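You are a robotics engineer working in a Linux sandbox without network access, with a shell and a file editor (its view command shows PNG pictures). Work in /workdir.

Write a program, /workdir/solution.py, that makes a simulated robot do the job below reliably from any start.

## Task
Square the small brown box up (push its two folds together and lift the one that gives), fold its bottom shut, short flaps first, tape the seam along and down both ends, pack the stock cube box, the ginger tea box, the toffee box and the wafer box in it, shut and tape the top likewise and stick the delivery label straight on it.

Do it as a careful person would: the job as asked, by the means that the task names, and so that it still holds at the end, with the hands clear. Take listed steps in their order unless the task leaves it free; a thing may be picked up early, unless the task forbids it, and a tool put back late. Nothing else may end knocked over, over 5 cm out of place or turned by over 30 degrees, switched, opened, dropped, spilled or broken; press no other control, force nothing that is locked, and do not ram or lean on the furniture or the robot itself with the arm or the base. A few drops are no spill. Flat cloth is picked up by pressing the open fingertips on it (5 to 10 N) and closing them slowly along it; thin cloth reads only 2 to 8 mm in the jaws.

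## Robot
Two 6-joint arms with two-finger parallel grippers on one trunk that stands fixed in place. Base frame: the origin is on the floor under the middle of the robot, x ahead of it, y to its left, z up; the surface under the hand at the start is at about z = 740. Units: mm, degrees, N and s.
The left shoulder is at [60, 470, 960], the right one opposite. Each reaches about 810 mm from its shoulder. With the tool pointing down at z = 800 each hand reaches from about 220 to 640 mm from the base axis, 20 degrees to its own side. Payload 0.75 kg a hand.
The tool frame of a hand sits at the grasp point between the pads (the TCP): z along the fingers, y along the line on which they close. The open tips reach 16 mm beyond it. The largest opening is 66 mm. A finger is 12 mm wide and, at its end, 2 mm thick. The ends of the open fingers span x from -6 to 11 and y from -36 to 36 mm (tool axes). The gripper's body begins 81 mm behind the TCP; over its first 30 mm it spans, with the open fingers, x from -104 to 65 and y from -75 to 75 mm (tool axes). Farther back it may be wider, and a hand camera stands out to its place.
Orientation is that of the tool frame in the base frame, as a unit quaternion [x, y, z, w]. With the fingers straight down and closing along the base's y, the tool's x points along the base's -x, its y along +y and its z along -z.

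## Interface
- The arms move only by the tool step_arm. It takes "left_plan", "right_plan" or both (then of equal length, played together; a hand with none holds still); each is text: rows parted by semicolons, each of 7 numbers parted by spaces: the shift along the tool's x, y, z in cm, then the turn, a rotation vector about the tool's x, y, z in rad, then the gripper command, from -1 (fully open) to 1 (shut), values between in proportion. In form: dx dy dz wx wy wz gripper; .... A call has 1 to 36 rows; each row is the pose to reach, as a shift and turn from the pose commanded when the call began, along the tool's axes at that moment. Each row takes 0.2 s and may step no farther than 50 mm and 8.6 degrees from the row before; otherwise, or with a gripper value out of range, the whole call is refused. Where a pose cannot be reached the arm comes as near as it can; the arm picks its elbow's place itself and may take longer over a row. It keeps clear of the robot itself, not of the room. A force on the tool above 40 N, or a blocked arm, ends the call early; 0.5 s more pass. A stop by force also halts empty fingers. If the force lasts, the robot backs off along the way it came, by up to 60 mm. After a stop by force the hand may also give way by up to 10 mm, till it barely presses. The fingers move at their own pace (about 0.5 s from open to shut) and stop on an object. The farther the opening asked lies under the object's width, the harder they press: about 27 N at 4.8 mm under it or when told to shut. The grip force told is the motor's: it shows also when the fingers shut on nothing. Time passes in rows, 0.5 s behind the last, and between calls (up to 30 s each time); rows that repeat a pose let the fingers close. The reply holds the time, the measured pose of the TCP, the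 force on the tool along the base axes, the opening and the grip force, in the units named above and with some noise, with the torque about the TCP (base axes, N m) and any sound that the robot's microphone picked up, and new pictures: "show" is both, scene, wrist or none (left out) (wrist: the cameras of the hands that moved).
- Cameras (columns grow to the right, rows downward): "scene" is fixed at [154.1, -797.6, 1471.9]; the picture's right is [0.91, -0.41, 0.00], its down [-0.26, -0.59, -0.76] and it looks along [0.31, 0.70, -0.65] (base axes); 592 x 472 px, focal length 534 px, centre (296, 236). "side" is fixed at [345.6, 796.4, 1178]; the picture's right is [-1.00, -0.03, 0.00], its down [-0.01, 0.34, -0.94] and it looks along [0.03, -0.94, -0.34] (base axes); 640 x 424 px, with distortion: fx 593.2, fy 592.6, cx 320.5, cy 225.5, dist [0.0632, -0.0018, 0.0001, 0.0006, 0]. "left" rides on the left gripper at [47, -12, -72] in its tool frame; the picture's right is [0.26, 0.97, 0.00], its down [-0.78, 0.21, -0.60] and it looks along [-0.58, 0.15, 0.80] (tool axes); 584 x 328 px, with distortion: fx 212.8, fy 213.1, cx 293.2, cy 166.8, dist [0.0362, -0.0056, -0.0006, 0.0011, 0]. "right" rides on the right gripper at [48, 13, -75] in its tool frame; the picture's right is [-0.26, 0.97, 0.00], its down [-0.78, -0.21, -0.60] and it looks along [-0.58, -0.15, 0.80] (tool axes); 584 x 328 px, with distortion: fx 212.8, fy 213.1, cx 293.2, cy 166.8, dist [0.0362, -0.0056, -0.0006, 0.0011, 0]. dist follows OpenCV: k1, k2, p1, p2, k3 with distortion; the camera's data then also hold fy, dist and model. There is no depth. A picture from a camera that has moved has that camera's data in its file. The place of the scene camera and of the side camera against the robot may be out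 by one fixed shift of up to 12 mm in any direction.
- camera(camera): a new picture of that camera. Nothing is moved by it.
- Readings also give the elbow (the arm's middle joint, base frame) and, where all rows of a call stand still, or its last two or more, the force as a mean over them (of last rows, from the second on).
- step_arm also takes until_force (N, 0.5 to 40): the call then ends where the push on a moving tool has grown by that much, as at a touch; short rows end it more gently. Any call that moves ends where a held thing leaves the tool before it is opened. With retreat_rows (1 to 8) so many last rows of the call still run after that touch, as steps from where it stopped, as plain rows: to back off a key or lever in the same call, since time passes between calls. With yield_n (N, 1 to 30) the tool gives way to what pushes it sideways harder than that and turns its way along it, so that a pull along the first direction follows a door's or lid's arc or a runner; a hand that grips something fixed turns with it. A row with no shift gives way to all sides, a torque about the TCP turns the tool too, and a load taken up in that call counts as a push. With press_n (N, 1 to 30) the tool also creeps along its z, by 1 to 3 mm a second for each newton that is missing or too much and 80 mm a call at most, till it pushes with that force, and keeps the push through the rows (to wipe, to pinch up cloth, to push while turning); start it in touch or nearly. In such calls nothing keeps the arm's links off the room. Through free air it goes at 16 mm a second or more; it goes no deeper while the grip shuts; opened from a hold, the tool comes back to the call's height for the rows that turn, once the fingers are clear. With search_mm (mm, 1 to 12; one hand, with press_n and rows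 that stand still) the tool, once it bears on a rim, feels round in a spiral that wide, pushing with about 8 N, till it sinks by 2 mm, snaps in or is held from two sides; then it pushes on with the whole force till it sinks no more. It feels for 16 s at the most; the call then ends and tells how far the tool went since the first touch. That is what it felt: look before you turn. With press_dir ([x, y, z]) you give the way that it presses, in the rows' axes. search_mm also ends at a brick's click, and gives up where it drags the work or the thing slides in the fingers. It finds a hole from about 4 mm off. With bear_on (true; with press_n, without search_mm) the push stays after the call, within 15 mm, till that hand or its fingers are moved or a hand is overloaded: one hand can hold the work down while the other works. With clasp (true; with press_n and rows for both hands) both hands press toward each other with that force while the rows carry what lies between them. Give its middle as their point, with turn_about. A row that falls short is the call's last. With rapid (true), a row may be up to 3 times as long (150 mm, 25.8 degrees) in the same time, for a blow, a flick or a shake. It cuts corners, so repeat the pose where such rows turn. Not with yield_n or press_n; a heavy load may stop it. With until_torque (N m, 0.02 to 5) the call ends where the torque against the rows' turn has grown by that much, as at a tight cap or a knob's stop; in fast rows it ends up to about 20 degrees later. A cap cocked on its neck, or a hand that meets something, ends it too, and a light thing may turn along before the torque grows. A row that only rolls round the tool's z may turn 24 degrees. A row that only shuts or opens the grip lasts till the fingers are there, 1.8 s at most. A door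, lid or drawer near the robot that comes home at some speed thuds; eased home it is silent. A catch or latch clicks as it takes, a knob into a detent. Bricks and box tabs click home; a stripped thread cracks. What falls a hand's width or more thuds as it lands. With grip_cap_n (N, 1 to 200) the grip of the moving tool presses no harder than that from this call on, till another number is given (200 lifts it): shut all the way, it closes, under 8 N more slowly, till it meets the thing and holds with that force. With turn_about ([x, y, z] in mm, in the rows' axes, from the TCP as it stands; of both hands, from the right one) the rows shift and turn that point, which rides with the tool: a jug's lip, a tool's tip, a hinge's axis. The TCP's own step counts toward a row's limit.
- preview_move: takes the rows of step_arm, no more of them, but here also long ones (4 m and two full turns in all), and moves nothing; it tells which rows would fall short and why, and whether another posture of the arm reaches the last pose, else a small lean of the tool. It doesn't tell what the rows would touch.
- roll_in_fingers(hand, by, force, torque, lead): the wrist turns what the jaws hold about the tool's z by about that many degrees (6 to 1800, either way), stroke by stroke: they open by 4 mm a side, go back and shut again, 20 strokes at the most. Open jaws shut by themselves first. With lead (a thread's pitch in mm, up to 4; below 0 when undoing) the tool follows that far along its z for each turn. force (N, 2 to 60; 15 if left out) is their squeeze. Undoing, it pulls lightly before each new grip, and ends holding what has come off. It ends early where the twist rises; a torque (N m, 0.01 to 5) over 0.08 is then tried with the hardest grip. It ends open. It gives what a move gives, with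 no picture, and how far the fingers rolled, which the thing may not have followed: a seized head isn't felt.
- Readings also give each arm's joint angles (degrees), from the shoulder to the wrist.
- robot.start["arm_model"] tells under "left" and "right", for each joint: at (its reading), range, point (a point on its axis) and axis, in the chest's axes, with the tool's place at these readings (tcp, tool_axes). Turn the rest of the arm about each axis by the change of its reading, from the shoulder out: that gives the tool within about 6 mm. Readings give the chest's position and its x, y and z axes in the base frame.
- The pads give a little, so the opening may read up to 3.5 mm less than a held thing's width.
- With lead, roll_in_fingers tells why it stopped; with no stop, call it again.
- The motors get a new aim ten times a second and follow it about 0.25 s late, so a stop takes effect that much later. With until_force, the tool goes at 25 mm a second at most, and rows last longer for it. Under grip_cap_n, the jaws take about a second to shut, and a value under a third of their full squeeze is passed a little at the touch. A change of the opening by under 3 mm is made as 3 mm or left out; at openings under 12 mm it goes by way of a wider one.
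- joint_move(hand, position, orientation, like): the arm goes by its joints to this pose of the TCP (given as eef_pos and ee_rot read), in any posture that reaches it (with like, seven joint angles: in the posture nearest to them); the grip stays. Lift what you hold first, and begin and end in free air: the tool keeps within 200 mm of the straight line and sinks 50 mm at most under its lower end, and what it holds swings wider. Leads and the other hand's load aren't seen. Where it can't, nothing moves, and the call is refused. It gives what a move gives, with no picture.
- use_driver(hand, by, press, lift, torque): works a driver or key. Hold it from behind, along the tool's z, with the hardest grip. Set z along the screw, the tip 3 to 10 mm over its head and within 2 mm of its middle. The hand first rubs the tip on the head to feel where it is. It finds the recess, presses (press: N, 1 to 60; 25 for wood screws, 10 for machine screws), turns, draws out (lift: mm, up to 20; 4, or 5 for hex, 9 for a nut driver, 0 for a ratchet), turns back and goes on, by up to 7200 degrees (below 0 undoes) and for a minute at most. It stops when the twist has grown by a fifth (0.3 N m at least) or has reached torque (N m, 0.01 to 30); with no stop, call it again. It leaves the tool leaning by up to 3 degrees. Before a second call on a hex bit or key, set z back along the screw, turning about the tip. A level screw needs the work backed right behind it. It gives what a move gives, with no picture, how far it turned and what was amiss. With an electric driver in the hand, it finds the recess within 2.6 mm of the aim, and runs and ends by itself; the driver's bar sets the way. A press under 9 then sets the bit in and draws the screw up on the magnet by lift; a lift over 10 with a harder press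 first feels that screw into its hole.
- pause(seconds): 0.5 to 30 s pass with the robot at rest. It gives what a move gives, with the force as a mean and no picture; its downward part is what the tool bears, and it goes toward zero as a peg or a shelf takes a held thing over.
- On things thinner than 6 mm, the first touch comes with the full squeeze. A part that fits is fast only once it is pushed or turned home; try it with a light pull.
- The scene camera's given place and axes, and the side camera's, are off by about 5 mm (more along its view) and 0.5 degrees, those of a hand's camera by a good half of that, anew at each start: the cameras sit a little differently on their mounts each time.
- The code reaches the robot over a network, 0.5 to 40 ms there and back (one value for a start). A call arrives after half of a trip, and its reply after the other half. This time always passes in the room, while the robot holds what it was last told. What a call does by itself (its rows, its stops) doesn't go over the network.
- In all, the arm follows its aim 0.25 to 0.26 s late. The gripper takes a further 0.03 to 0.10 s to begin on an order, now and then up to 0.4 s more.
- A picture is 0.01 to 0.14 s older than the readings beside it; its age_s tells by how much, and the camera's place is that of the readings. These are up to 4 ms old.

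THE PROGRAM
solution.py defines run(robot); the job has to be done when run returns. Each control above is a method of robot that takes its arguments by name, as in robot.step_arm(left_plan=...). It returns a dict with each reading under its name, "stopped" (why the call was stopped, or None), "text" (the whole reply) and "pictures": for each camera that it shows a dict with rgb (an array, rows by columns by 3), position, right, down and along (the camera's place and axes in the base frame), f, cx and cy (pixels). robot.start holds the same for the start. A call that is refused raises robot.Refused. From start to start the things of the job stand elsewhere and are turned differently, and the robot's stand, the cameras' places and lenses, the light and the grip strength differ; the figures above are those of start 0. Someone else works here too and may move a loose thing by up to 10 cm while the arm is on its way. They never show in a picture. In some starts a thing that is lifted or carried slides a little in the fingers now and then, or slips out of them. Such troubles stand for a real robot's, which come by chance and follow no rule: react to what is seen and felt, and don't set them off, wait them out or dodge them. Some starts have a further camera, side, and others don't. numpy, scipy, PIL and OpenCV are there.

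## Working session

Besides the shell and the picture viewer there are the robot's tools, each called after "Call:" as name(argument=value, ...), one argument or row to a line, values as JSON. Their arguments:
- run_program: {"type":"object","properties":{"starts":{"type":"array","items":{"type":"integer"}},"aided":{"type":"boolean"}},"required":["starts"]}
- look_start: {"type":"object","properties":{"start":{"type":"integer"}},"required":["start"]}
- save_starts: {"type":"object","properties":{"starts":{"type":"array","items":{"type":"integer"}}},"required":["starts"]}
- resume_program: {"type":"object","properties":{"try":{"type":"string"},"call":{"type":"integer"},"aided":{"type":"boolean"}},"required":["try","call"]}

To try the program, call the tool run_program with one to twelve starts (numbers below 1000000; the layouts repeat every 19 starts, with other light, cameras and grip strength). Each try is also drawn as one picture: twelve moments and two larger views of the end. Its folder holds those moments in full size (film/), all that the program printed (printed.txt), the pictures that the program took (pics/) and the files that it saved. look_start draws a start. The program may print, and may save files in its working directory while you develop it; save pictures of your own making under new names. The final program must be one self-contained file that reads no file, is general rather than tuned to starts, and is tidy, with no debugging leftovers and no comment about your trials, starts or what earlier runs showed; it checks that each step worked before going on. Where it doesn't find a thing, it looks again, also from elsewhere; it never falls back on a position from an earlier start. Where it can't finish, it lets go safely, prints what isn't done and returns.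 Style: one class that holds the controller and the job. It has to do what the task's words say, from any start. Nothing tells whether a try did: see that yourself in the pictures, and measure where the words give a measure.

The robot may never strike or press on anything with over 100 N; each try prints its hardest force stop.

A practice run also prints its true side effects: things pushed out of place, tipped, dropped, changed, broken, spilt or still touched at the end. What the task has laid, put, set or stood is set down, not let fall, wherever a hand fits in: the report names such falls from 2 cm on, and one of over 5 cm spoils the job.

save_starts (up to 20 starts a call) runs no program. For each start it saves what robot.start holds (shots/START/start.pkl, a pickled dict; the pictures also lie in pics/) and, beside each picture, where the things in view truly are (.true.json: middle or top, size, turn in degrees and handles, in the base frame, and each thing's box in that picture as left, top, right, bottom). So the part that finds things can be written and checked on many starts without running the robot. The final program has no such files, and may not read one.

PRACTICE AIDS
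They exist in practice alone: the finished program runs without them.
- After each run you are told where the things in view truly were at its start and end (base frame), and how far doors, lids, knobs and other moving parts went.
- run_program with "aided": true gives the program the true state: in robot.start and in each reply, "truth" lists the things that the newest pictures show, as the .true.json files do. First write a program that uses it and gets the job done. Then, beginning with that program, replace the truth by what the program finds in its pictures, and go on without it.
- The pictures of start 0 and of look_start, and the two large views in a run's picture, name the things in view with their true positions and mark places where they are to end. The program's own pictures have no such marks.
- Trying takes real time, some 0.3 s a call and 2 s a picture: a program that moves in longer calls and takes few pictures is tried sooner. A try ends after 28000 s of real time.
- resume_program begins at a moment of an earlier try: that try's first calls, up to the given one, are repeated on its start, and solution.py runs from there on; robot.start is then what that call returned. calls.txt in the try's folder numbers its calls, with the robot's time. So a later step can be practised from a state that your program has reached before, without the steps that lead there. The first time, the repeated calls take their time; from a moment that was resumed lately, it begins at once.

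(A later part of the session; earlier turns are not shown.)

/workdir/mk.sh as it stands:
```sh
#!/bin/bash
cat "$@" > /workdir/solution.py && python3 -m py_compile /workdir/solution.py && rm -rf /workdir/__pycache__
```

View /workdir/view/tape_100_0.png

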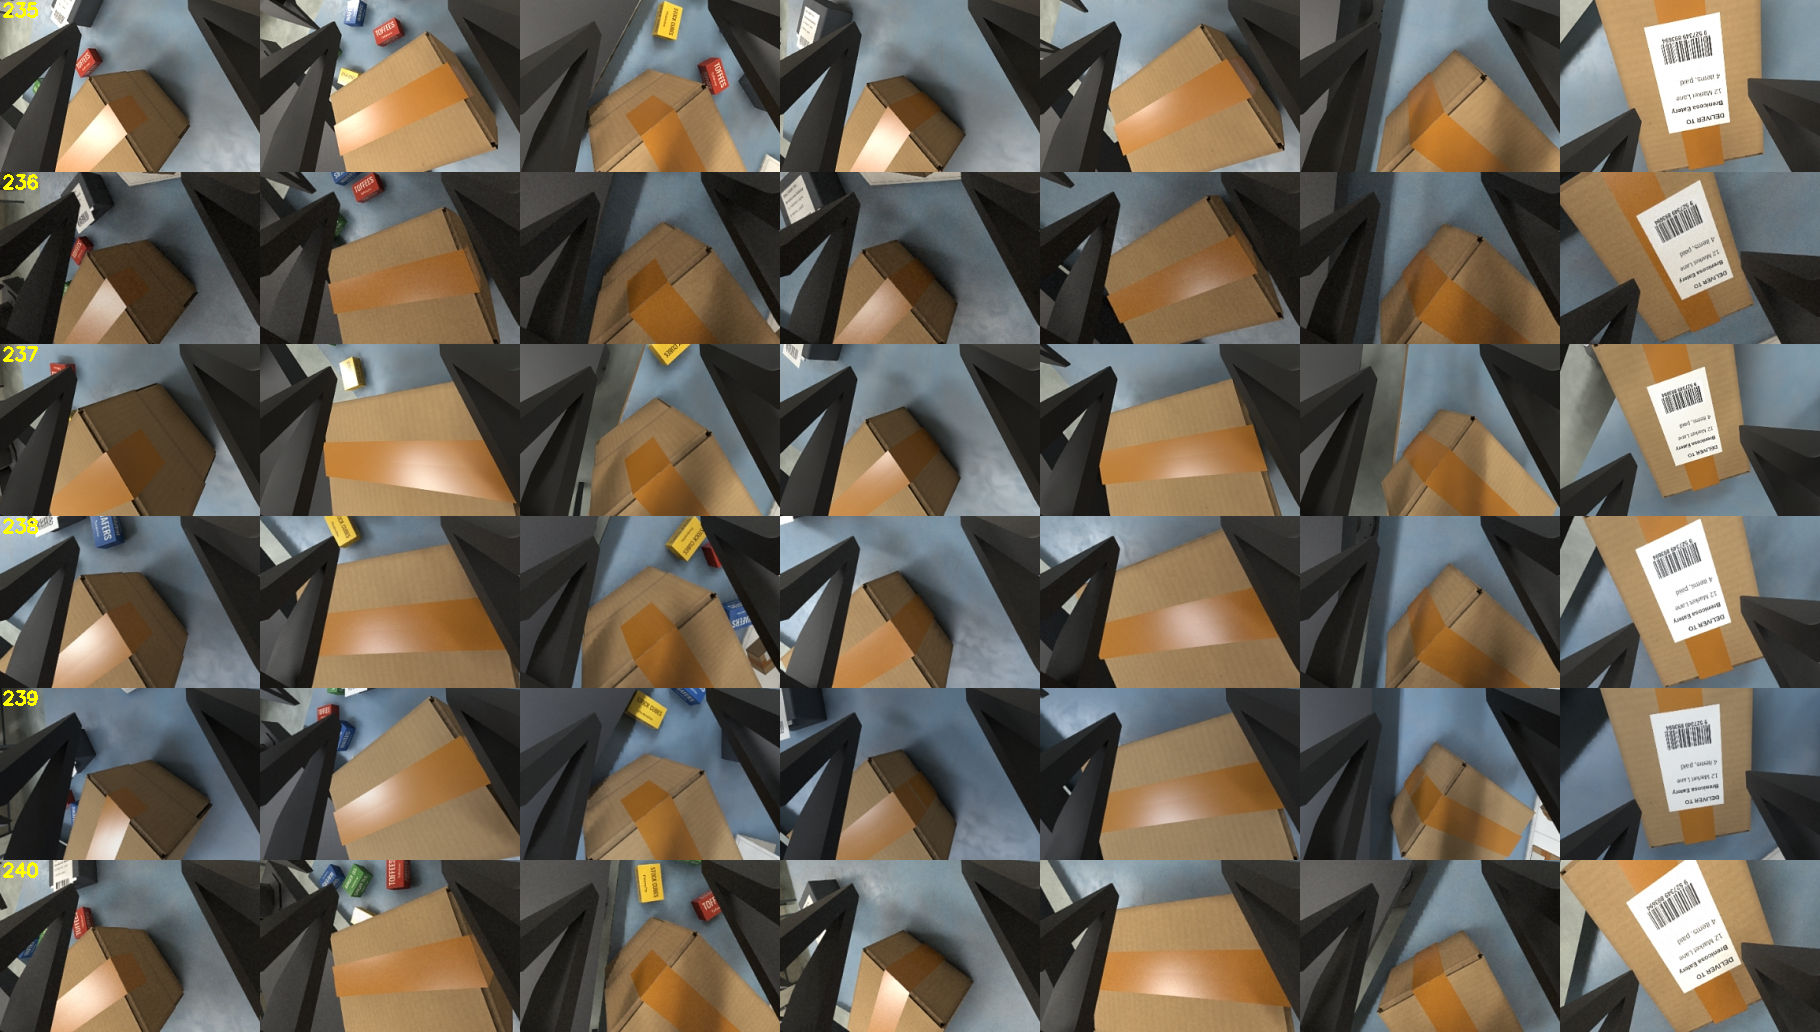

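View /workdir/view/tape_100_1.png

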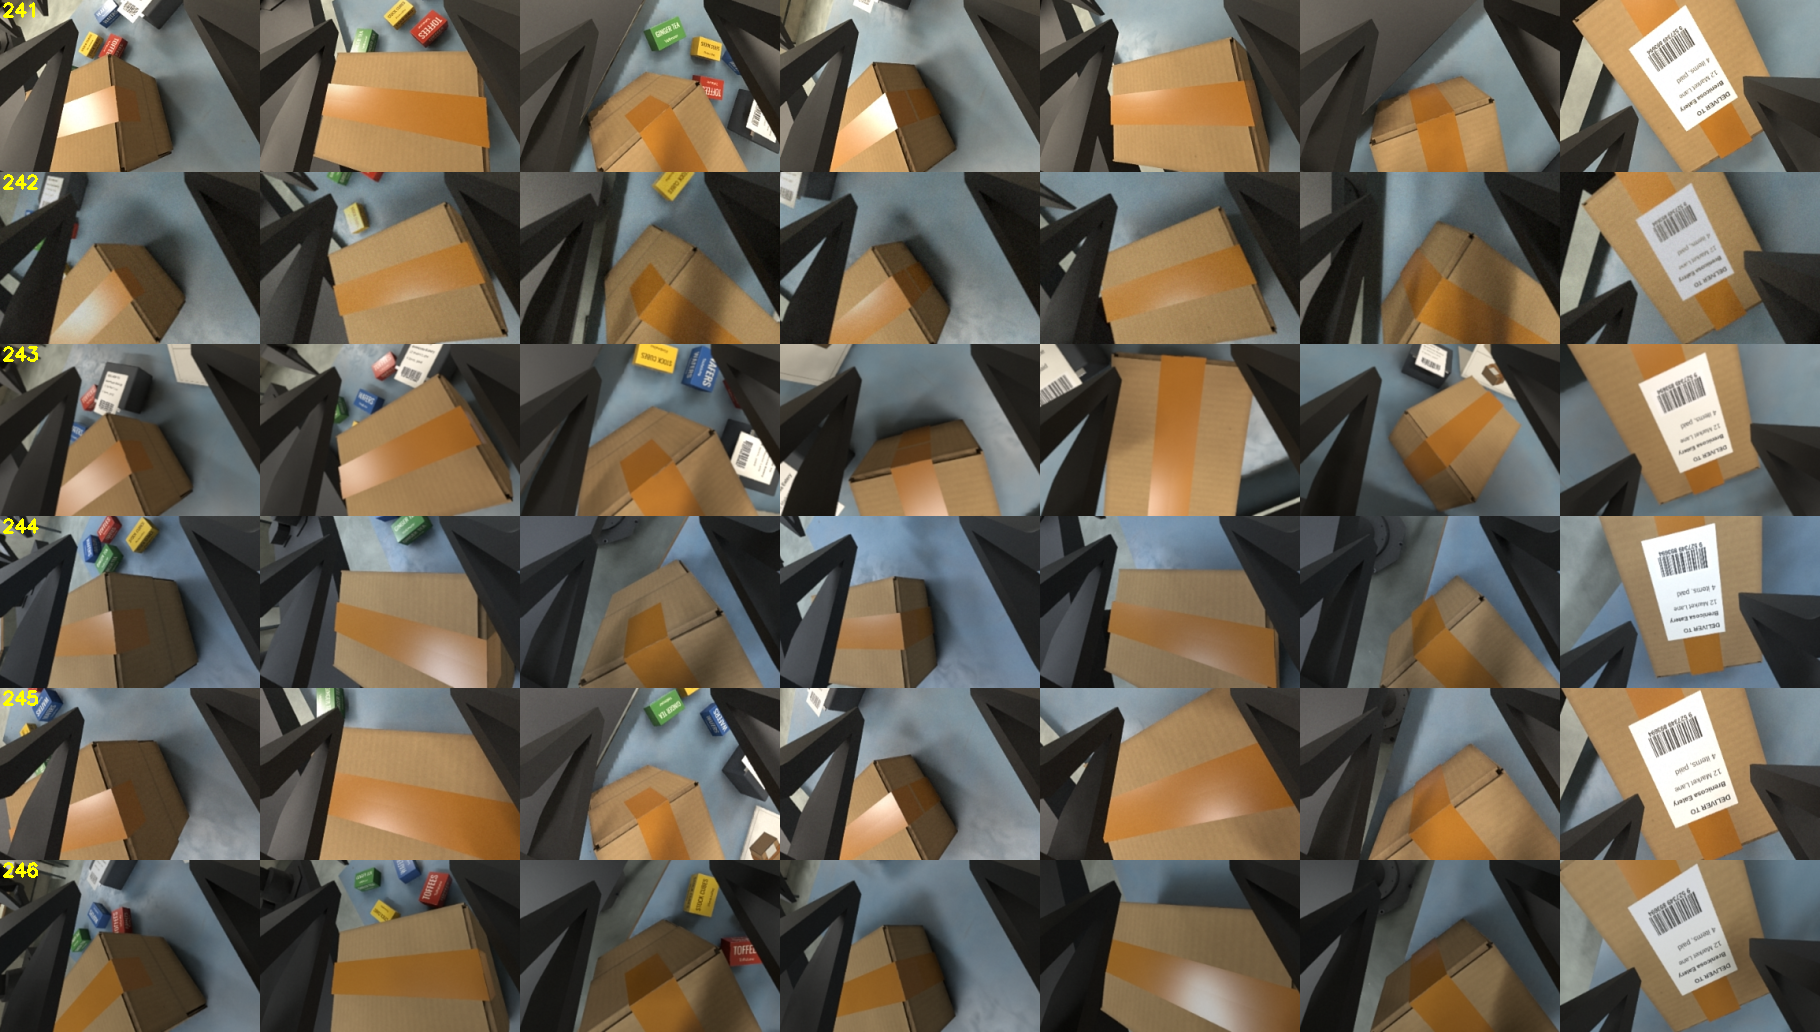

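```bash
cd /workdir; ls runs/100_start243 runs/100_start243/film; ls runs/100_start243/pics | grep png | tr '\n' ' '; echo; cat exp/k1.py; ls exp tools
```

```text
runs/100_start243:
calls.txt
film
film.png
pics
printed.txt
solution.py

runs/100_start243/film:
00_0s.png
01_51s.png
02_117s.png
03_188s.png
04_284s.png
05_416s.png
06_659s.png
07_910s.png
08_1125s.png
09_1314s.png
10_1617s.png
11_1829s.png
000_left.png 000_right.png 000_scene.png 000_side.png 005_left.png 006_right.png 008_left.png 009_right.png 013_left.png 015_left.png 018_left.png 022_left.png 026_left.png 030_left.png 033_left.png 039_right.png 041_right.png 045_right.png 048_right.png 052_right.png 056_right.png 060_right.png 068_left.png 069_right.png 071_left.png 072_right.png 076_left.png 078_left.png 082_left.png 086_left.png 088_left.png 091_left.png 095_left.png 100_right.png 102_right.png 106_right.png 110_right.png 113_right.png 117_right.png 120_right.png 128_left.png 129_right.png 131_left.png 132_right.png 136_left.png 138_left.png 141_left.png 143_left.png 146_left.png 150_left.png 152_left.png 157_right.png 159_right.png 162_right.png 166_right.png 169_right.png 173_right.png 176_right.png 179_right.png 181_left.png 185_left.png 197_left.png 201_left.png 219_right.png 221_right.png 225_right.png 243_right.png 244_right.png 256_right.png 258_right.png 266_right.png 273_right.png 279_right.png 295_right.png 304_right.png 306_right.png 308_right.png 312_right.png 323_right.png 328_right.png 335_right.png 352_right.png 354_right.png 356_right.png 358_right.png 368_right.png 383_right.png 385_right.png 390_right.png 393_right.png 397_right.png 405_right.png 411_right.png 413_right.png 415_left.png 419_left.png 432_right.png 436_right.png 446_right.png 448_right.png 450_right.png 453_right.png 457_right.png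 462_right.png 468_right.png 470_right.png 472_left.png 476_left.png 489_right.png 493_right.png 499_right.png 505_right.png 507_right.png 509_left.png 513_left.png 526_right.png 528_left.png 530_right.png 533_right.png 537_right.png 542_right.png 549_right.png 551_right.png 556_right.png 565_right.png 574_right.png 582_right.png 588_right.png 603_right.png 611_right.png 613_right.png 615_right.png 619_right.png 629_right.png 634_right.png 640_right.png 655_right.png 657_right.png 659_right.png 663_right.png 675_right.png 677_right.png 681_right.png 691_right.png 693_right.png 695_right.png 697_right.png 699_right.png 701_right.png 703_left.png 705_right.png 714_right.png 721_right.png 723_right.png 727_right.png 739_right.png 
def run(robot):
    Dev(robot, resume=('097_start234', 'T200'), last=3).work()
exp:
c1.py
e1.py
e10.py
e11.py
e12.py
e13.py
e14.py
e15.py
e16.py
e17.py
e18.py
e19.py
e2.py
e20.py
e21.py
e22.py
e23.py
e24.py
e25.py
e26.py
e27.py
e28.py
e29.py
e3.py
e30.py
e31.py
e4.py
e40.py
e41.py
e42.py
e43.py
e44.py
e45.py
e5.py
e6.py
e7.py
e8.py
e9.py
j1.py
j2.py
k1.py
k2.py
k3.py
k4.py
r1.py
r2.py
t1.py
t2.py
t3.py

tools:
anch.py
astdiff.py
bench.py
cls.py
crop.py
dragmap.py
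drops.py
dry.py
dry2.py
dry3.py
dry4.py
dry5.py
dry6.py
ed.py
expo.py
expo2.py
fitarm.py
fitarm2.py
fitkp.py
flapsee.py
flex.py
flex2.py
foldl.py
foldr.py
folds.py
full.py
gdrops.py
gfetch.py
grip.py
gseat.py
gsee.py
gunfit.py
gunfit2.py
gunfit3.py
gunfit4.py
gunfit5.py
gunmap.py
gunmap2.py
gunmap3.py
gunv.py
gunview.py
holds.py
lab.py
lab2.py
lay.py
layouts.pkl
layouts.py
ld.py
mont.py
names.py
off.py
ov.py
paths.py
pk.py
plot.py
pnp.py
q2max.py
rollq.py
sag.py
sag2.py
sag3.py
sawerr.py
show.py
skew.py
st.py
startstat.py
sub.py
surv.py
t_cal.py
t_kin.py
t_rep.py
tapesheet.py
wallstat.py
why.py
wrap.py
```

View /workdir/runs/100_start243/film.png

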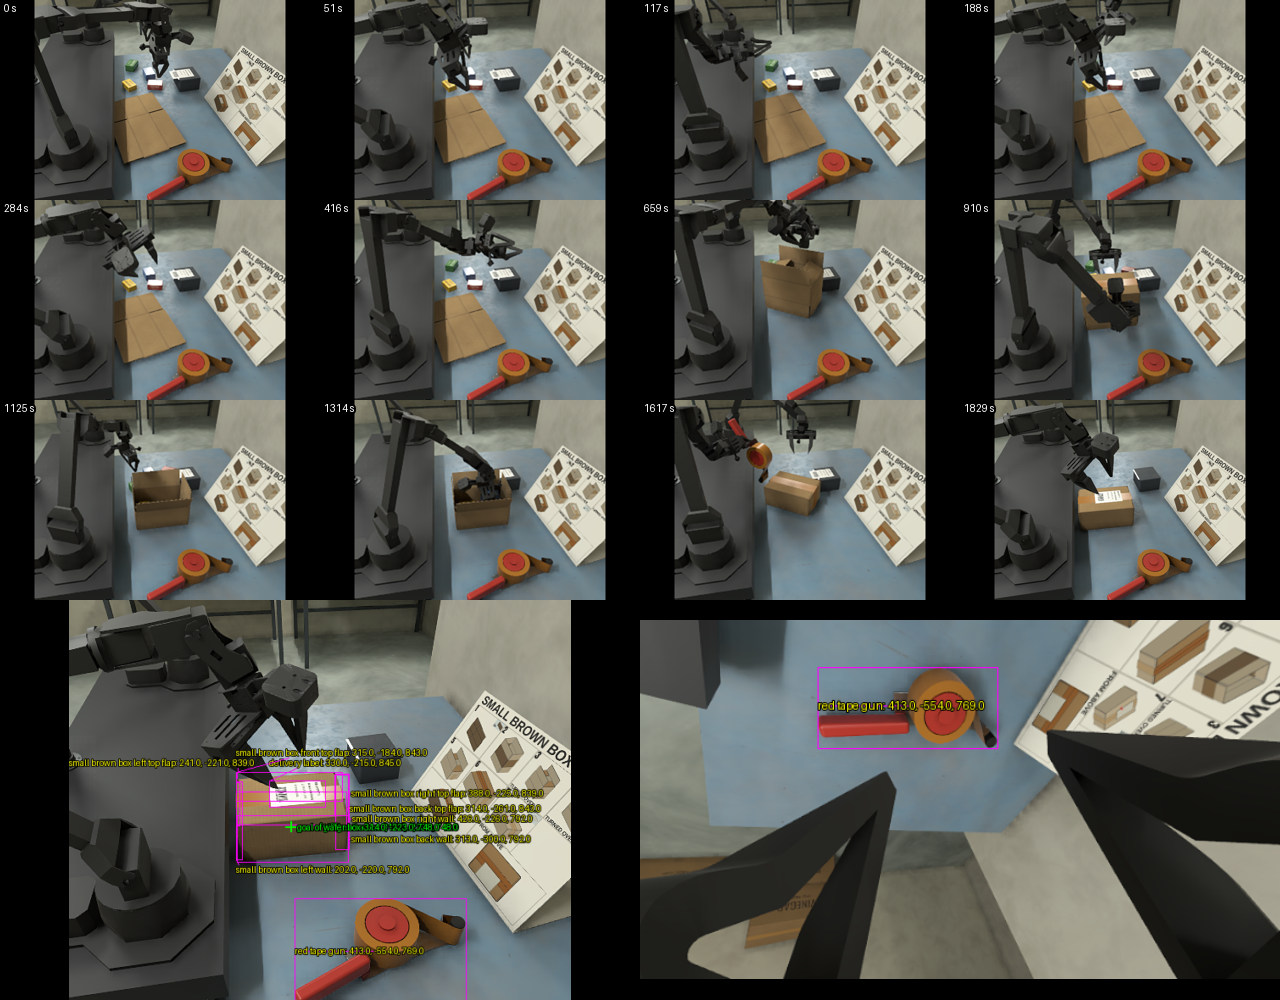

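```bash
cd /workdir && cat src/d_look.py src/e_find.py src/b_see.py
```

```text
    # -------------------------------------------------------------- looking

    def viewpoints(self, hand, target, distance, slant, ignore=(), headings=(0, 360), below=-17, count=300):
        """Postures from which the hand's camera has a free sight of a point, so many degrees below its axis."""
        found, chance, solids = [], self.random.uniform, self.obstacles(ignore)
        theirs, sizes = self.balls(OTHER[hand], self.wanted[OTHER[hand]])
        for _ in range(count):
            along = lean(rot(UP, chance(*headings)) @ EX, chance(*slant))
            eye = target - chance(*distance) * along
            camera = pose(eye, rot(along, chance(0, 360)) @ axes(along, x=EX) @ rot(EX, below))
            postures = [q for q in self.postures(hand, camera @ inv(self.mount[hand]))
                        if self.ease(q[None]) > 10 and abs(q[4]) > .35]
            sight = np.linspace(eye, target - 70 * along, 12)
            if postures and (np.linalg.norm(sight[:, None] - theirs, axis=2) - sizes).min() > 30 \
                    and all(block_distance(sight, solid).min() > 15 for solid in solids):
                found += postures
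        found = np.reshape(found, (-1, 6))
        return found[(self.clearance(hand, found, opening=OPEN) > 35) & (found[:, 2] < 2.5)] if len(found) else found

    def picture(self, hand):
        """A view from a hand's camera: straightened, sorted by colour, with the arms marked as hiding it."""
        shot = self.call('camera', camera=hand)['pictures'][hand]
        view = dict(hand=hand, joints=self.joints(hand), focus=np.array([shot['f'], shot.get('fy', shot['f'])]),
                    centre=np.array([shot['cx'], shot['cy']]) - .5)
        lens = np.vstack([np.column_stack([np.diag(view['focus']), view['centre']]), UP])
        rgb = cv2.undistort(shot['rgb'], lens, np.array(shot.get('dist', [0] * 5), float)).astype(np.float32)
        colours = view['colours'] = classify(rgb, self.cast.setdefault(hand, colour_cast(rgb)), hand in self.dazzled)
        fingers = np.vstack([(FINGER + [0, self.reading[hand + '_width'] / 2, 0]) * [1, s, 1] for s in (1, -1)])
        fingers = outline(view, project(view, self.mount[hand], fingers), np.arange(len(fingers)).reshape(2, -1))[0]
        other, (height, width) = OTHER[hand], colours.shape
        centres, radii = self.balls(other, self.joints(other), held=np.zeros((0, 4)))
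        centres = apply(inv(self.camera(view)), centres[0])
        sight = rays(view, np.stack(np.meshgrid(np.arange(1.5, width, 4), np.arange(1.5, height, 4)), -1))
        beside = np.sqrt(np.abs((centres ** 2).sum(1) - np.maximum(sight @ centres.T, 0) ** 2)) - radii
        beside = cv2.resize(beside.min(-1), (width, height))
        plain = grown(~grown(~np.isin(colours, [COLOURS.index('grey'), COLOURS.index('dark')]) & (fingers == 0), 2), 3)
        vivid = np.isin(colours, [COLOURS.index(name) for name in ('yellow', 'green', 'red', 'blue')])
        hidden = ~vivid & ((fingers > 0) | (beside < -2)) | plain & (grown(fingers, 20) | (beside < 30))
        colours[hidden | grown(rgb.max(-1) == 0, 2)] = COLOURS.index('hidden')
        return dict(view, logs=np.log(cv2.GaussianBlur(rgb, (0, 0), 1) + 12),
                    layers=[*cv2.split(chroma(rgb, .4)), rgb[..., 1] / 500])

    def camera(self, view):
        return self.tool(view['hand'], view['joints']) @ self.mount[view['hand']]

    def shows(self, view, points, colours):
        """For each of some points, whether a view has one of these colours there."""
        pixels = project(view, self.camera(view), points).T[::-1]
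        found = map_coordinates(view['colours'], pixels, order=0, cval=COLOURS.index('hidden'))
        return np.isin(found, [COLOURS.index(colour) for colour in colours.split()])

    def drawn(self, views, model):
        """The pixels of a model's corners in each view, and for each look the rows of its shapes."""
        shapes = [shape for look in model for shape in model[look]]
        rows = iter(np.split(np.arange(sum(map(len, shapes))), np.cumsum([len(shape) for shape in shapes])))
        pixels = np.array([project(view, self.camera(view), np.vstack(shapes)) for view in views])
        return pixels, {look: [next(rows) for _ in model[look]] for look in model}

    def cover(self, views, model):
        """The sum of the evidence that a model covers."""
        pixels, groups = self.drawn(views, model)
        total = 0
        for (view, seen), look in itertools.product(zip(views, pixels), groups):
            mask = outline(view, seen, groups[look])[0]
            total += cv2.mean(evidence(view, look), mask)[0] * cv2.countNonZero(mask)
        return total

    def search(self, views, model, guesses, steps):
        """The parameters, climbed to from the best of some guesses, with which a model covers most evidence.

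        Those from the fifth on are the angles of flaps, which may hardly show: they change only for a clear gain.
        """
        def worth(x):
            return self.cover(views, model(x)) - np.minimum(40 * np.abs(x - guesses[0])[4:], 350).sum()
        results = []
        for score, x in sorted(((worth(x), x) for x in guesses), key=lambda r: -r[0])[:3]:
            for scale in (1, .5, .25, .12):
                before = None
                while before != score:
                    before = score
                    for step in np.vstack([np.diag(steps), -np.diag(steps)]) * scale:
                        trial = worth(x + step) if step.any() else score
                        if trial > score + 2:
                            score, x = trial, x + step
            results.append((score, np.array(x, float)))
        return max(results, key=lambda r: r[0])[1]

    def refine(self, views, model, x, spread, prior=None, widths=(10, 6, 3, 2)):
        """Fits a model's outline to the edges in the views.

        Gives its numbers, for each view how many edge points it hit and sought, and how unsure each number is.
        """
        prior = x if prior is None else prior
        for width in widths:
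            pixels, groups = self.drawn(views, model(x))
            slopes = np.stack([self.drawn(views, model(x + d))[0] - pixels for d in .01 * np.eye(len(x))], -1) / .01
            found = [(k, *edges(view, look, pixels[k], groups[look], width))
                     for k, view in enumerate(views) for look in groups]
            misses = np.concatenate([A @ pixels[k].ravel() - b for k, A, b, _ in found])
            J = np.vstack([A @ slopes[k].reshape(-1, len(x)) for k, A, _, _ in found])
            step, stiff = np.zeros(len(x)), (max(width / 3, 1) / np.array(spread, float)) ** 2
            for scale in (1, .5, .3, .25, .25):
                weighted = J.T / (1 + ((misses + J @ step) / (scale * width)) ** 2)
                step = -np.linalg.solve(weighted @ J + np.diag(stiff), weighted @ misses + stiff * (x - prior))
            x = x + step
        owners = np.concatenate([[k] * len(b) for k, _, b, _ in found]).astype(int)
        hits = np.bincount(owners, np.abs(misses + J @ step) < 1.5, len(views))
        sought = np.bincount([k for k, *_ in found], [sought for *_, sought in found])
        return x, hits, sought, np.sqrt(np.diag(np.linalg.inv(weighted @ J + np.diag(stiff))))

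    def blobs(self, views, look, height, low, high):
        """Where patches of a look lie at some height, within these bounds of x and y."""
        found = []
        for view in views:
            camera = self.camera(view)
            patches = cv2.erode((evidence(view, look) > 0).astype(np.uint8), None)
            _, _, stats, middles = cv2.connectedComponentsWithStats(patches)
            for sight in rays(view, middles[1:][stats[1:, 4] > 40]) @ camera[:3, :3].T:
                point = (camera[:3, 3] + sight * (height - camera[2, 3]) / min(sight[2], -.01))[:2]
                if (point > low).all() and (point < high).all():
                    found.append(point)
        return found

    # -------------------------------------------------------------- finding things

    def note(self, name, x):
        """Keeps what is known of a thing; the box is one thing in whichever stance."""
        self.known[name] = np.array(x, float)
        if name in STANCES:
            self.stance = name
        self.solids['box' if name in STANCES else name] = THINGS[name]['solids'](self.known[name])

    def fit(self, views, name, guesses, loosely=False):
        """A thing's numbers as some views show them, and whether its outline matches them well.

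        Fitted loosely, the box's flaps may be far from where they were.
        """
        model, spread = THINGS[name]['model'], np.array(THINGS[name]['spread'])
        x = self.search(views, model, guesses, np.r_[20, 20, 10, np.where(spread[3:] > (2 if loosely else 10), 24, 0)])
        x, hits, sought, doubt = self.refine(views, model, x, spread)
        return x, hits.sum() > max(.5 * sought.sum(), 12) and doubt[:3].max() < 2

    def spot(self, views, name, low, high, headings, extras=()):
        """Guesses at a thing's numbers, from the patches of its colour between two corners of the table."""
        patches = self.blobs(views, THINGS[name]['look'], THINGS[name]['height'], low, high)
        guesses = [np.r_[p, a, extras] for p in patches for a in headings]
        if name == 'tape gun':
            return [np.r_[apply(gun_pose(x), -ROLL - 34 * EY * (round(x[3]) == 1))[:2], x[2:]] for x in guesses]
        return guesses

    def see(self, hand, name, here=False, otherwise=None):
        """Finds a thing anew with a hand's camera: from where that is, if here, and else or then from elsewhere.

        For the box, otherwise gives the angles that some flaps have if they are not as they should be.
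        """
        kind, before, views, fallen = THINGS[name], self.known[name], [], name in self.dropped and not here
        x = before
        for attempt in range(4):
            wider = 60 * attempt + 140 * fallen
            if attempt or not here:
                if attempt > 1 and OTHER[hand] not in self.busy:
                    self.park(OTHER[hand])
                fan = 22 + 15 * attempt if name in BOX_HEIGHT else 180
                places = self.viewpoints(hand, np.r_[x[:2], kind['height']],
                                         np.add(kind['distance'], [140 * fallen, wider]),
                                         np.add(kind['slant'], [0, 5 * attempt]),
                                         ('box' if name in (*STANCES, 'label') else name,),
                                         heading(x[:2] - SHOULDER[hand][:2]) + np.array([-fan, fan]))
                places = [q for q in places if all(apart(self.tool(hand, q), self.tool(hand, view['joints']))[1] > 35
                                                   for view in views)]
                if not places:
                    continue
                self.opening[hand] = OPEN
                self.go_to_any(hand, places, 4 * (name in STANCES))
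            views = views[-1:] + [self.picture(hand)]
            turns = (0, 45, 90, 135) if name in GOODS else before[2] + np.arange(-20, 340 if fallen else 21, 20)
            area = before[:2] + np.array([[-1], [1]]) * (130 + wider + 100 * fallen)
            rests = range(kind['rests'] if attempt or fallen else 0) or [before[3:]]
            guesses = [before] + [guess for rest in rests for guess in self.spot(views, name, *area, turns, rest)]
            guesses += [with_flaps(guess, otherwise) for guess in guesses if otherwise]
            x, sure = self.fit(views, name, guesses, attempt > 1)
            if sure:
                self.note(name, x)
                return x
        raise RuntimeError('the %s is not to be seen' % ('box' if name in STANCES else name))

    def unmoved(self, hand, name):
        """Whether, seen from where a hand is, a thing still stands where it was found."""
        kind, before = THINGS[name], self.known[name]
        x, hits, sought, _ = self.refine([self.picture(hand)], kind['model'], before, np.minimum(kind['spread'], 4),
                                         widths=(16, 8, 4, 3))
        return hits[0] >= .3 * sought[0] - 3 and np.linalg.norm(x[:2] - before[:2]) < (16 if name in STANCES else 8)

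    def adjust(self, views, x, widths):
        """Fits the flat carton's place and the errors of both arms and their cameras to views of the carton."""
        def model(x):
            for hand, errors in zip(SIDE, x[3:].reshape(2, 15)):
                self.offset[hand], self.base[hand] = np.radians(errors[:6]), errors[6:9]
                turn = cv2.Rodrigues(np.radians(errors[12:]))[0]
                self.mount[hand] = shifted(MOUNT[hand], errors[9:12]) @ pose(R=turn)
            return flat_model(x)
        spread = [1e4] * 3 + [.8, .8, .8, 3, 3, 3, 12, 5, 5, 5, 4, 4, .3, .3, .3] * 2
        x, hits, sought, _ = self.refine(views, model, x, spread, np.r_[x[:3], np.zeros(30)], widths)
        model(x)
        return x, hits / np.maximum(sought, 1)

    def overview(self, shift):
        """Pictures of the whole table from both hands, high above it."""
        def above(hand, pitch):
            R = rot(EY, -pitch) @ rot(UP, -15 * SIDE[hand]) @ DOWN
            return pose([310 + 2 * pitch, 230 * SIDE[hand] - 100 + shift, 1110], R)
        views = []
        for hand in sorted(SIDE, key=lambda h: -self.arm_gap(h, self.postures(h, above(h, -5))[0])[0]):
            self.reach(hand, [above(hand, -5), above(hand, 15)])
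        for pitch in (-5, 15):
            self.move({hand: [above(hand, pitch)] * 2 for hand in SIDE})
            views += [self.picture(hand) for hand in SIDE]
        return views

    def tour(self, hand, target, count=7):
        """Pictures of a point from postures that differ as much as they can."""
        places = self.viewpoints(hand, target, (200, 430), (0, 55), ('unseen',), count=1200)
        chosen, views = [self.wanted[hand]], []
        for _ in range(min(count, len(places))):
            novelty = np.linalg.norm((places[:, None] - chosen) * [2, 2, 2, 1, 1.5, .7], axis=2).min(1)
            chosen.append(places[novelty.argmax()])
        chosen = chosen[1:]
        while chosen:
            self.travel(hand, chosen.pop(np.argmin([np.abs(q - self.wanted[hand]).sum() for q in chosen])))
            views.append(self.picture(hand))
        return views

    def table_edges(self, views):
        """How near to the robot and how far to the left the table top reaches."""
        grid = np.mgrid[150:700:5, -600:560:5, TABLE:TABLE + 1].reshape(3, -1).T
        top = grid[sum(self.shows(view, grid, 'table') - .6 * ~self.shows(view, grid, 'hidden') for view in views) > 0]
        return np.percentile(top[:, 0], 1), np.percentile(top[:, 1], 99)

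    def survey(self):
        """Calibrates both arms on the flat carton's outline, and finds everything on the table."""
        self.solids['unseen'] = [block(pose(), [STAND, -800, 700], [900, 600, 830]),
                                 block(pose(), [640, -800, 700], [900, 600, 1050])]
        views = self.overview(self.random.uniform(-60, 60) if self.cast else 0)
        guesses = self.spot(views, 'flat', (120, -600), (680, 100), range(-135, -40, 30))
        if not guesses:
            raise RuntimeError('the flat box is not to be seen')
        x = np.r_[self.search(views, flat_model, guesses, [24, 24, 12]), np.zeros(30)]
        x, _ = self.adjust(views, x, (40, 30, 20, 10, 5, 3))
        for hand in SIDE:
            self.park(OTHER[hand])
            views += self.tour(hand, apply(lying(x), [-60 * SIDE[hand], 0, 0]))
        x, shares = self.adjust(views, x, (30, 20, 10, 5, 3, 2, 2))
        if np.sort(shares)[2] < .45:
            raise RuntimeError('the pictures of the flat box do not agree')
        self.note('flat', x[:3])
        if self.dazzled == {'left'}:
            views[:4] = views[1:4:2] + self.overview(250)[1::2]
        self.table = self.table_edges(views[:4])
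        self.find_things(views)
        del self.solids['unseen']

    def find_things(self, views):
        """Finds the things round the carton: of the patches with a thing's colour, one that also has its outline."""
        areas = {'tape gun': ((200, -850), (780, -200), (-30, 0, 30, 60), 0),
                 'feeder': ((380, -150), (780, self.table[1]), (-30, 0, 30)),
                 'leaflet': ((550, -750), (1100, 250), (-30, 0, 30)),
                 **{name: ((170, -220), (740, 480), (0, 45, 90, 135), 0) for name in GOODS}}
        for name, area in areas.items():
            model = feeder_model if name == 'feeder' else THINGS[name]['model']
            guesses, fits = self.spot(views[:4], name, *area), []
            while guesses and len(fits) < 4 and not any(sure for _, sure in fits):
                rough = self.search(views[:4], model, guesses, np.r_[24, 24, 12, np.zeros(len(guesses[0]) - 3)])
                fits.append(self.fit(views, name, [rough]))
                guesses = [guess for guess in guesses if math.dist(guess[:2], rough[:2]) > 120 and name != 'leaflet']
            if fits:
                self.note(name, max(fits, key=lambda fit: fit[1])[0])
            elif name != 'leaflet':
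                raise RuntimeError('the %s is not to be seen' % name)

# ------------------------------------------------------------------ pictures

# Colours as log(R / G) and log(B / G). Dark and white are greys, told apart by their brightness.
COLOURS = ['table', 'grey', 'card', 'tape', 'yellow', 'green', 'red', 'blue', 'dark', 'white', 'hidden']
SWATCHES = np.array([(0, -.15, .08), (1, 0, -.04), (1, .02, -.12), (2, .18, -.32), (2, .26, -.45), (3, .38, -.8),
                     (3, .38, -.6), (4, .17, -1), (4, .1, -.62), (5, -.45, -.6), (5, -.25, -.32), (6, .9, -.2),
                     (6, .45, -.1), (7, -.38, .38)], np.float32)


def chroma(rgb, blur=.8):
    logs = np.log(cv2.GaussianBlur(rgb, (0, 0), blur) + 12)
    return logs[..., ::2] - logs[..., 1:2]


def colour_cast(rgb):
    """A camera's cast, told by the card in one of its pictures."""
    away = chroma(rgb).reshape(-1, 2) - SWATCHES[3, 1:]
    return .7 * np.median(np.vstack([away[np.linalg.norm(away, axis=1) < .14], np.zeros((300, 2), np.float32)]), 0)


def classify(rgb, cast, dazzled):
    """The colour of each pixel, as its place in COLOURS. To a dazzled camera, card and table are nearly white."""
    hues = chroma(rgb) - cast
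    distances = ((hues[:, :, None] - SWATCHES[:, 1:]) ** 2).sum(-1)
    colours = SWATCHES[distances.argmin(-1), 0].astype(np.uint8)
    light = cv2.GaussianBlur(rgb[..., 1], (0, 0), .8)
    table = np.median(np.append(light[(colours == 0) & (light > 70)], [130] * 500))
    colours[(colours < 2) & (light < .5 * table)] = COLOURS.index('dark')
    neutral = np.abs(hues - SWATCHES[1, 1:]).sum(-1) < .18
    colours[(colours < 2) & neutral & (light > min(1.3 * table, 220))] = COLOURS.index('white')
    if dazzled:
        pale = np.isin(colours, [COLOURS.index('grey'), COLOURS.index('white')]) & (light > 205)
        colours[pale] = np.where(hues[pale] @ [1, -1] > .08, COLOURS.index('card'), COLOURS.index('table'))
    return colours


def evidence(view, look):
    """For each pixel 1, 0 or -1: it has a colour named in look before the slash, after it, or another."""
    if look not in view:
        own, doubtful = (np.isin(view['colours'], [COLOURS.index(name) for name in names.split()])
                         for names in (look + ' hidden').split('/'))
        size = 11 if look.startswith('white') else 5
        own = cv2.morphologyEx(own.astype(np.uint8), cv2.MORPH_CLOSE, np.ones((size, size)))
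        if look != CARD:
            cv2.fillPoly(own, cv2.findContours(own, cv2.RETR_EXTERNAL, cv2.CHAIN_APPROX_SIMPLE)[0], 1)
        view[look] = np.where(own, 1, doubtful - 1).astype(np.float32)
    return view[look]


def project(view, camera, points):
    seen = (points - camera[:3, 3]) @ camera[:3, :3]
    return seen[:, :2] / np.maximum(seen[:, 2:], 15) * view['focus'] + view['centre']


def rays(view, pixels):
    """Directions of pixels in the camera's frame."""
    return unit(np.concatenate([(pixels - view['centre']) / view['focus'], np.ones_like(pixels[..., :1])], -1))


def outline(view, pixels, groups):
    """The mask that convex shapes cover, and the corners round each. A group lists a shape's rows of pixels."""
    mask = np.zeros(view['colours'].shape, np.uint8)
    hulls = [group[cv2.convexHull(pixels[group].astype(np.float32), returnPoints=False)[:, 0]] for group in groups]
    for hull in hulls:
        cv2.fillConvexPoly(mask, np.rint(pixels[hull] * 8).astype(np.int32), 1, shift=3)
    return mask, hulls


def edges(view, look, pixels, groups, width):
    """Seeks the picture's edges across a model's outline.

    Gives A and b such that A @ pixels.ravel() - b are the distances to them, and the number of places sought.
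    """
    mask, hulls = outline(view, pixels, groups)
    first, second = np.concatenate(hulls), np.concatenate([np.roll(hull, -1) for hull in hulls])
    counts = (np.linalg.norm(pixels[second] - pixels[first], axis=1) / 5).astype(int)
    share = np.concatenate([(np.arange(n) + .75) / (n + .5) for n in counts])[:, None]
    first, second = np.repeat(first, counts), np.repeat(second, counts)
    points = pixels[first] * (1 - share) + pixels[second] * share
    normals = unit(pixels[second] - pixels[first]) @ [[0, -1], [1, 0]]

    def across(image, steps, order=0):
        return map_coordinates(image, (points[:, None] + steps[..., None] * normals[:, None]).T[::-1], order=order).T

    steps = np.arange(-width - 4., width + 5)
    profile = across(evidence(view, look), steps)
    sought = ~across(mask, np.array([2., 4.])).any(1) & (np.abs(profile[:, width + 2:width + 7]).min(1) > 0)
    step = np.lib.stride_tricks.sliding_window_view(profile, 8, 1) @ [1, 1, 1, 1, -1, -1, -1, -1]
    worth = np.where(step >= 6, np.cumsum(profile, 1)[:, 3:-4] - .5 * np.abs(steps[3:-4]), -999)
    found = steps[3:-4][worth.argmax(1)] + .5
    shades = np.stack([across(layer, found[:, None] + np.arange(-4., 5), 1) for layer in view['layers']], -1)
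    slope = np.maximum((np.diff(shades, axis=1) * (shades[:, -2:-1] - shades[:, 1:2])).sum(-1), 1e-3) ** 3
    found += slope @ np.arange(-3.5, 4) / slope.sum(1)
    good = ~across(mask, np.array([2., 4.])).any(1) & (step.max(1, initial=0) >= 6)
    A = np.zeros((len(points), *pixels.shape))
    A[np.arange(len(A)), first], A[np.arange(len(A)), second] = normals * (1 - share), normals * share
    return A[good].reshape(-1, pixels.size), ((points * normals).sum(1) + found)[good], (sought | good).sum()


def grown(mask, pixels):
    return cv2.dilate(mask.astype(np.uint8), cv2.getStructuringElement(cv2.MORPH_ELLIPSE, (2 * pixels + 1,) * 2)) > 0
```

```bash
cd /workdir && cat tools/surv.py | head -80; cat tools/ld.py; cat exp/j2.py; cat mk2.sh; cat dev.py 2>/dev/null | head -120
```

```text
# surv.py runs...: the end of the survey again on the recorded pictures
import os
os.environ['OMP_NUM_THREADS']=os.environ['OPENBLAS_NUM_THREADS']='1'
exec(open('/workdir/tools/gsee.py').read().split("if __name__")[0])
cv2.setNumThreads(1)
def one(run):
    m=pickle.load(open(run+'/m1.pkl','rb')); fs=[f for f in sorted(glob.glob(run+'/[0-9]*.pk')) if int(f[-6:-3])<=m['n']][-18:]
    views=[];T={}
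    for f in fs:
        b,v,d=loadview(f); views.append(v); T.update({t['name']:t for t in d['truth'] or []})
    b.offset,b.base,b.mount,b.table=m['offset'],m['base'],m['mount'],m['table']; t0=time.process_time()
    try: b.find_things(views)
    except RuntimeError as e: return run+' '+str(e)
    out=[]
    for n,x in b.known.items():
        t=T.get({'tape gun':GUN,'feeder':'delivery label'}.get(n,n))
        if t:
            e=np.r_[x[:2]-t['centre'][:2],wrap(x[2]-t['yaw']-90*(n=='feeder'),180)]
            if np.abs(e/[1,1,.5]).max()>15: out.append('%s %s old %s'%(n,fmt(e),fmt(m['known'][n][:2]-t['centre'][:2])))
        elif n=='leaflet' and np.abs(x-m['known'][n]).max()>8: out.append('leaflet %s old %s'%(fmt(x),fmt(m['known'][n])))
    return '%s cpu%.0f %s'%(run[5:].replace('start',''),time.process_time()-t0,' '.join(out))
if __name__=='__main__':
    import multiprocessing as mp
    with mp.Pool(2) as P: print('; '.join(P.map(one,sys.argv[1:])))
import sys,pickle,glob
exec(''.join(open(f).read() for f in sorted(glob.glob('/workdir/src/[a-y]_*.py'))+['/workdir/dev/dev.py']))
def state(run,name):
    b=Dev.__new__(Dev);b.__dict__.update(pickle.load(open('/workdir/runs/%s/%s.pkl'%(run,name),'rb')));return b
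def run(robot):
    Dev(robot).work()
#!/bin/bash
cd /workdir; ./mk.sh src/[a-y]_*.py dev/dev.py "$@"
```

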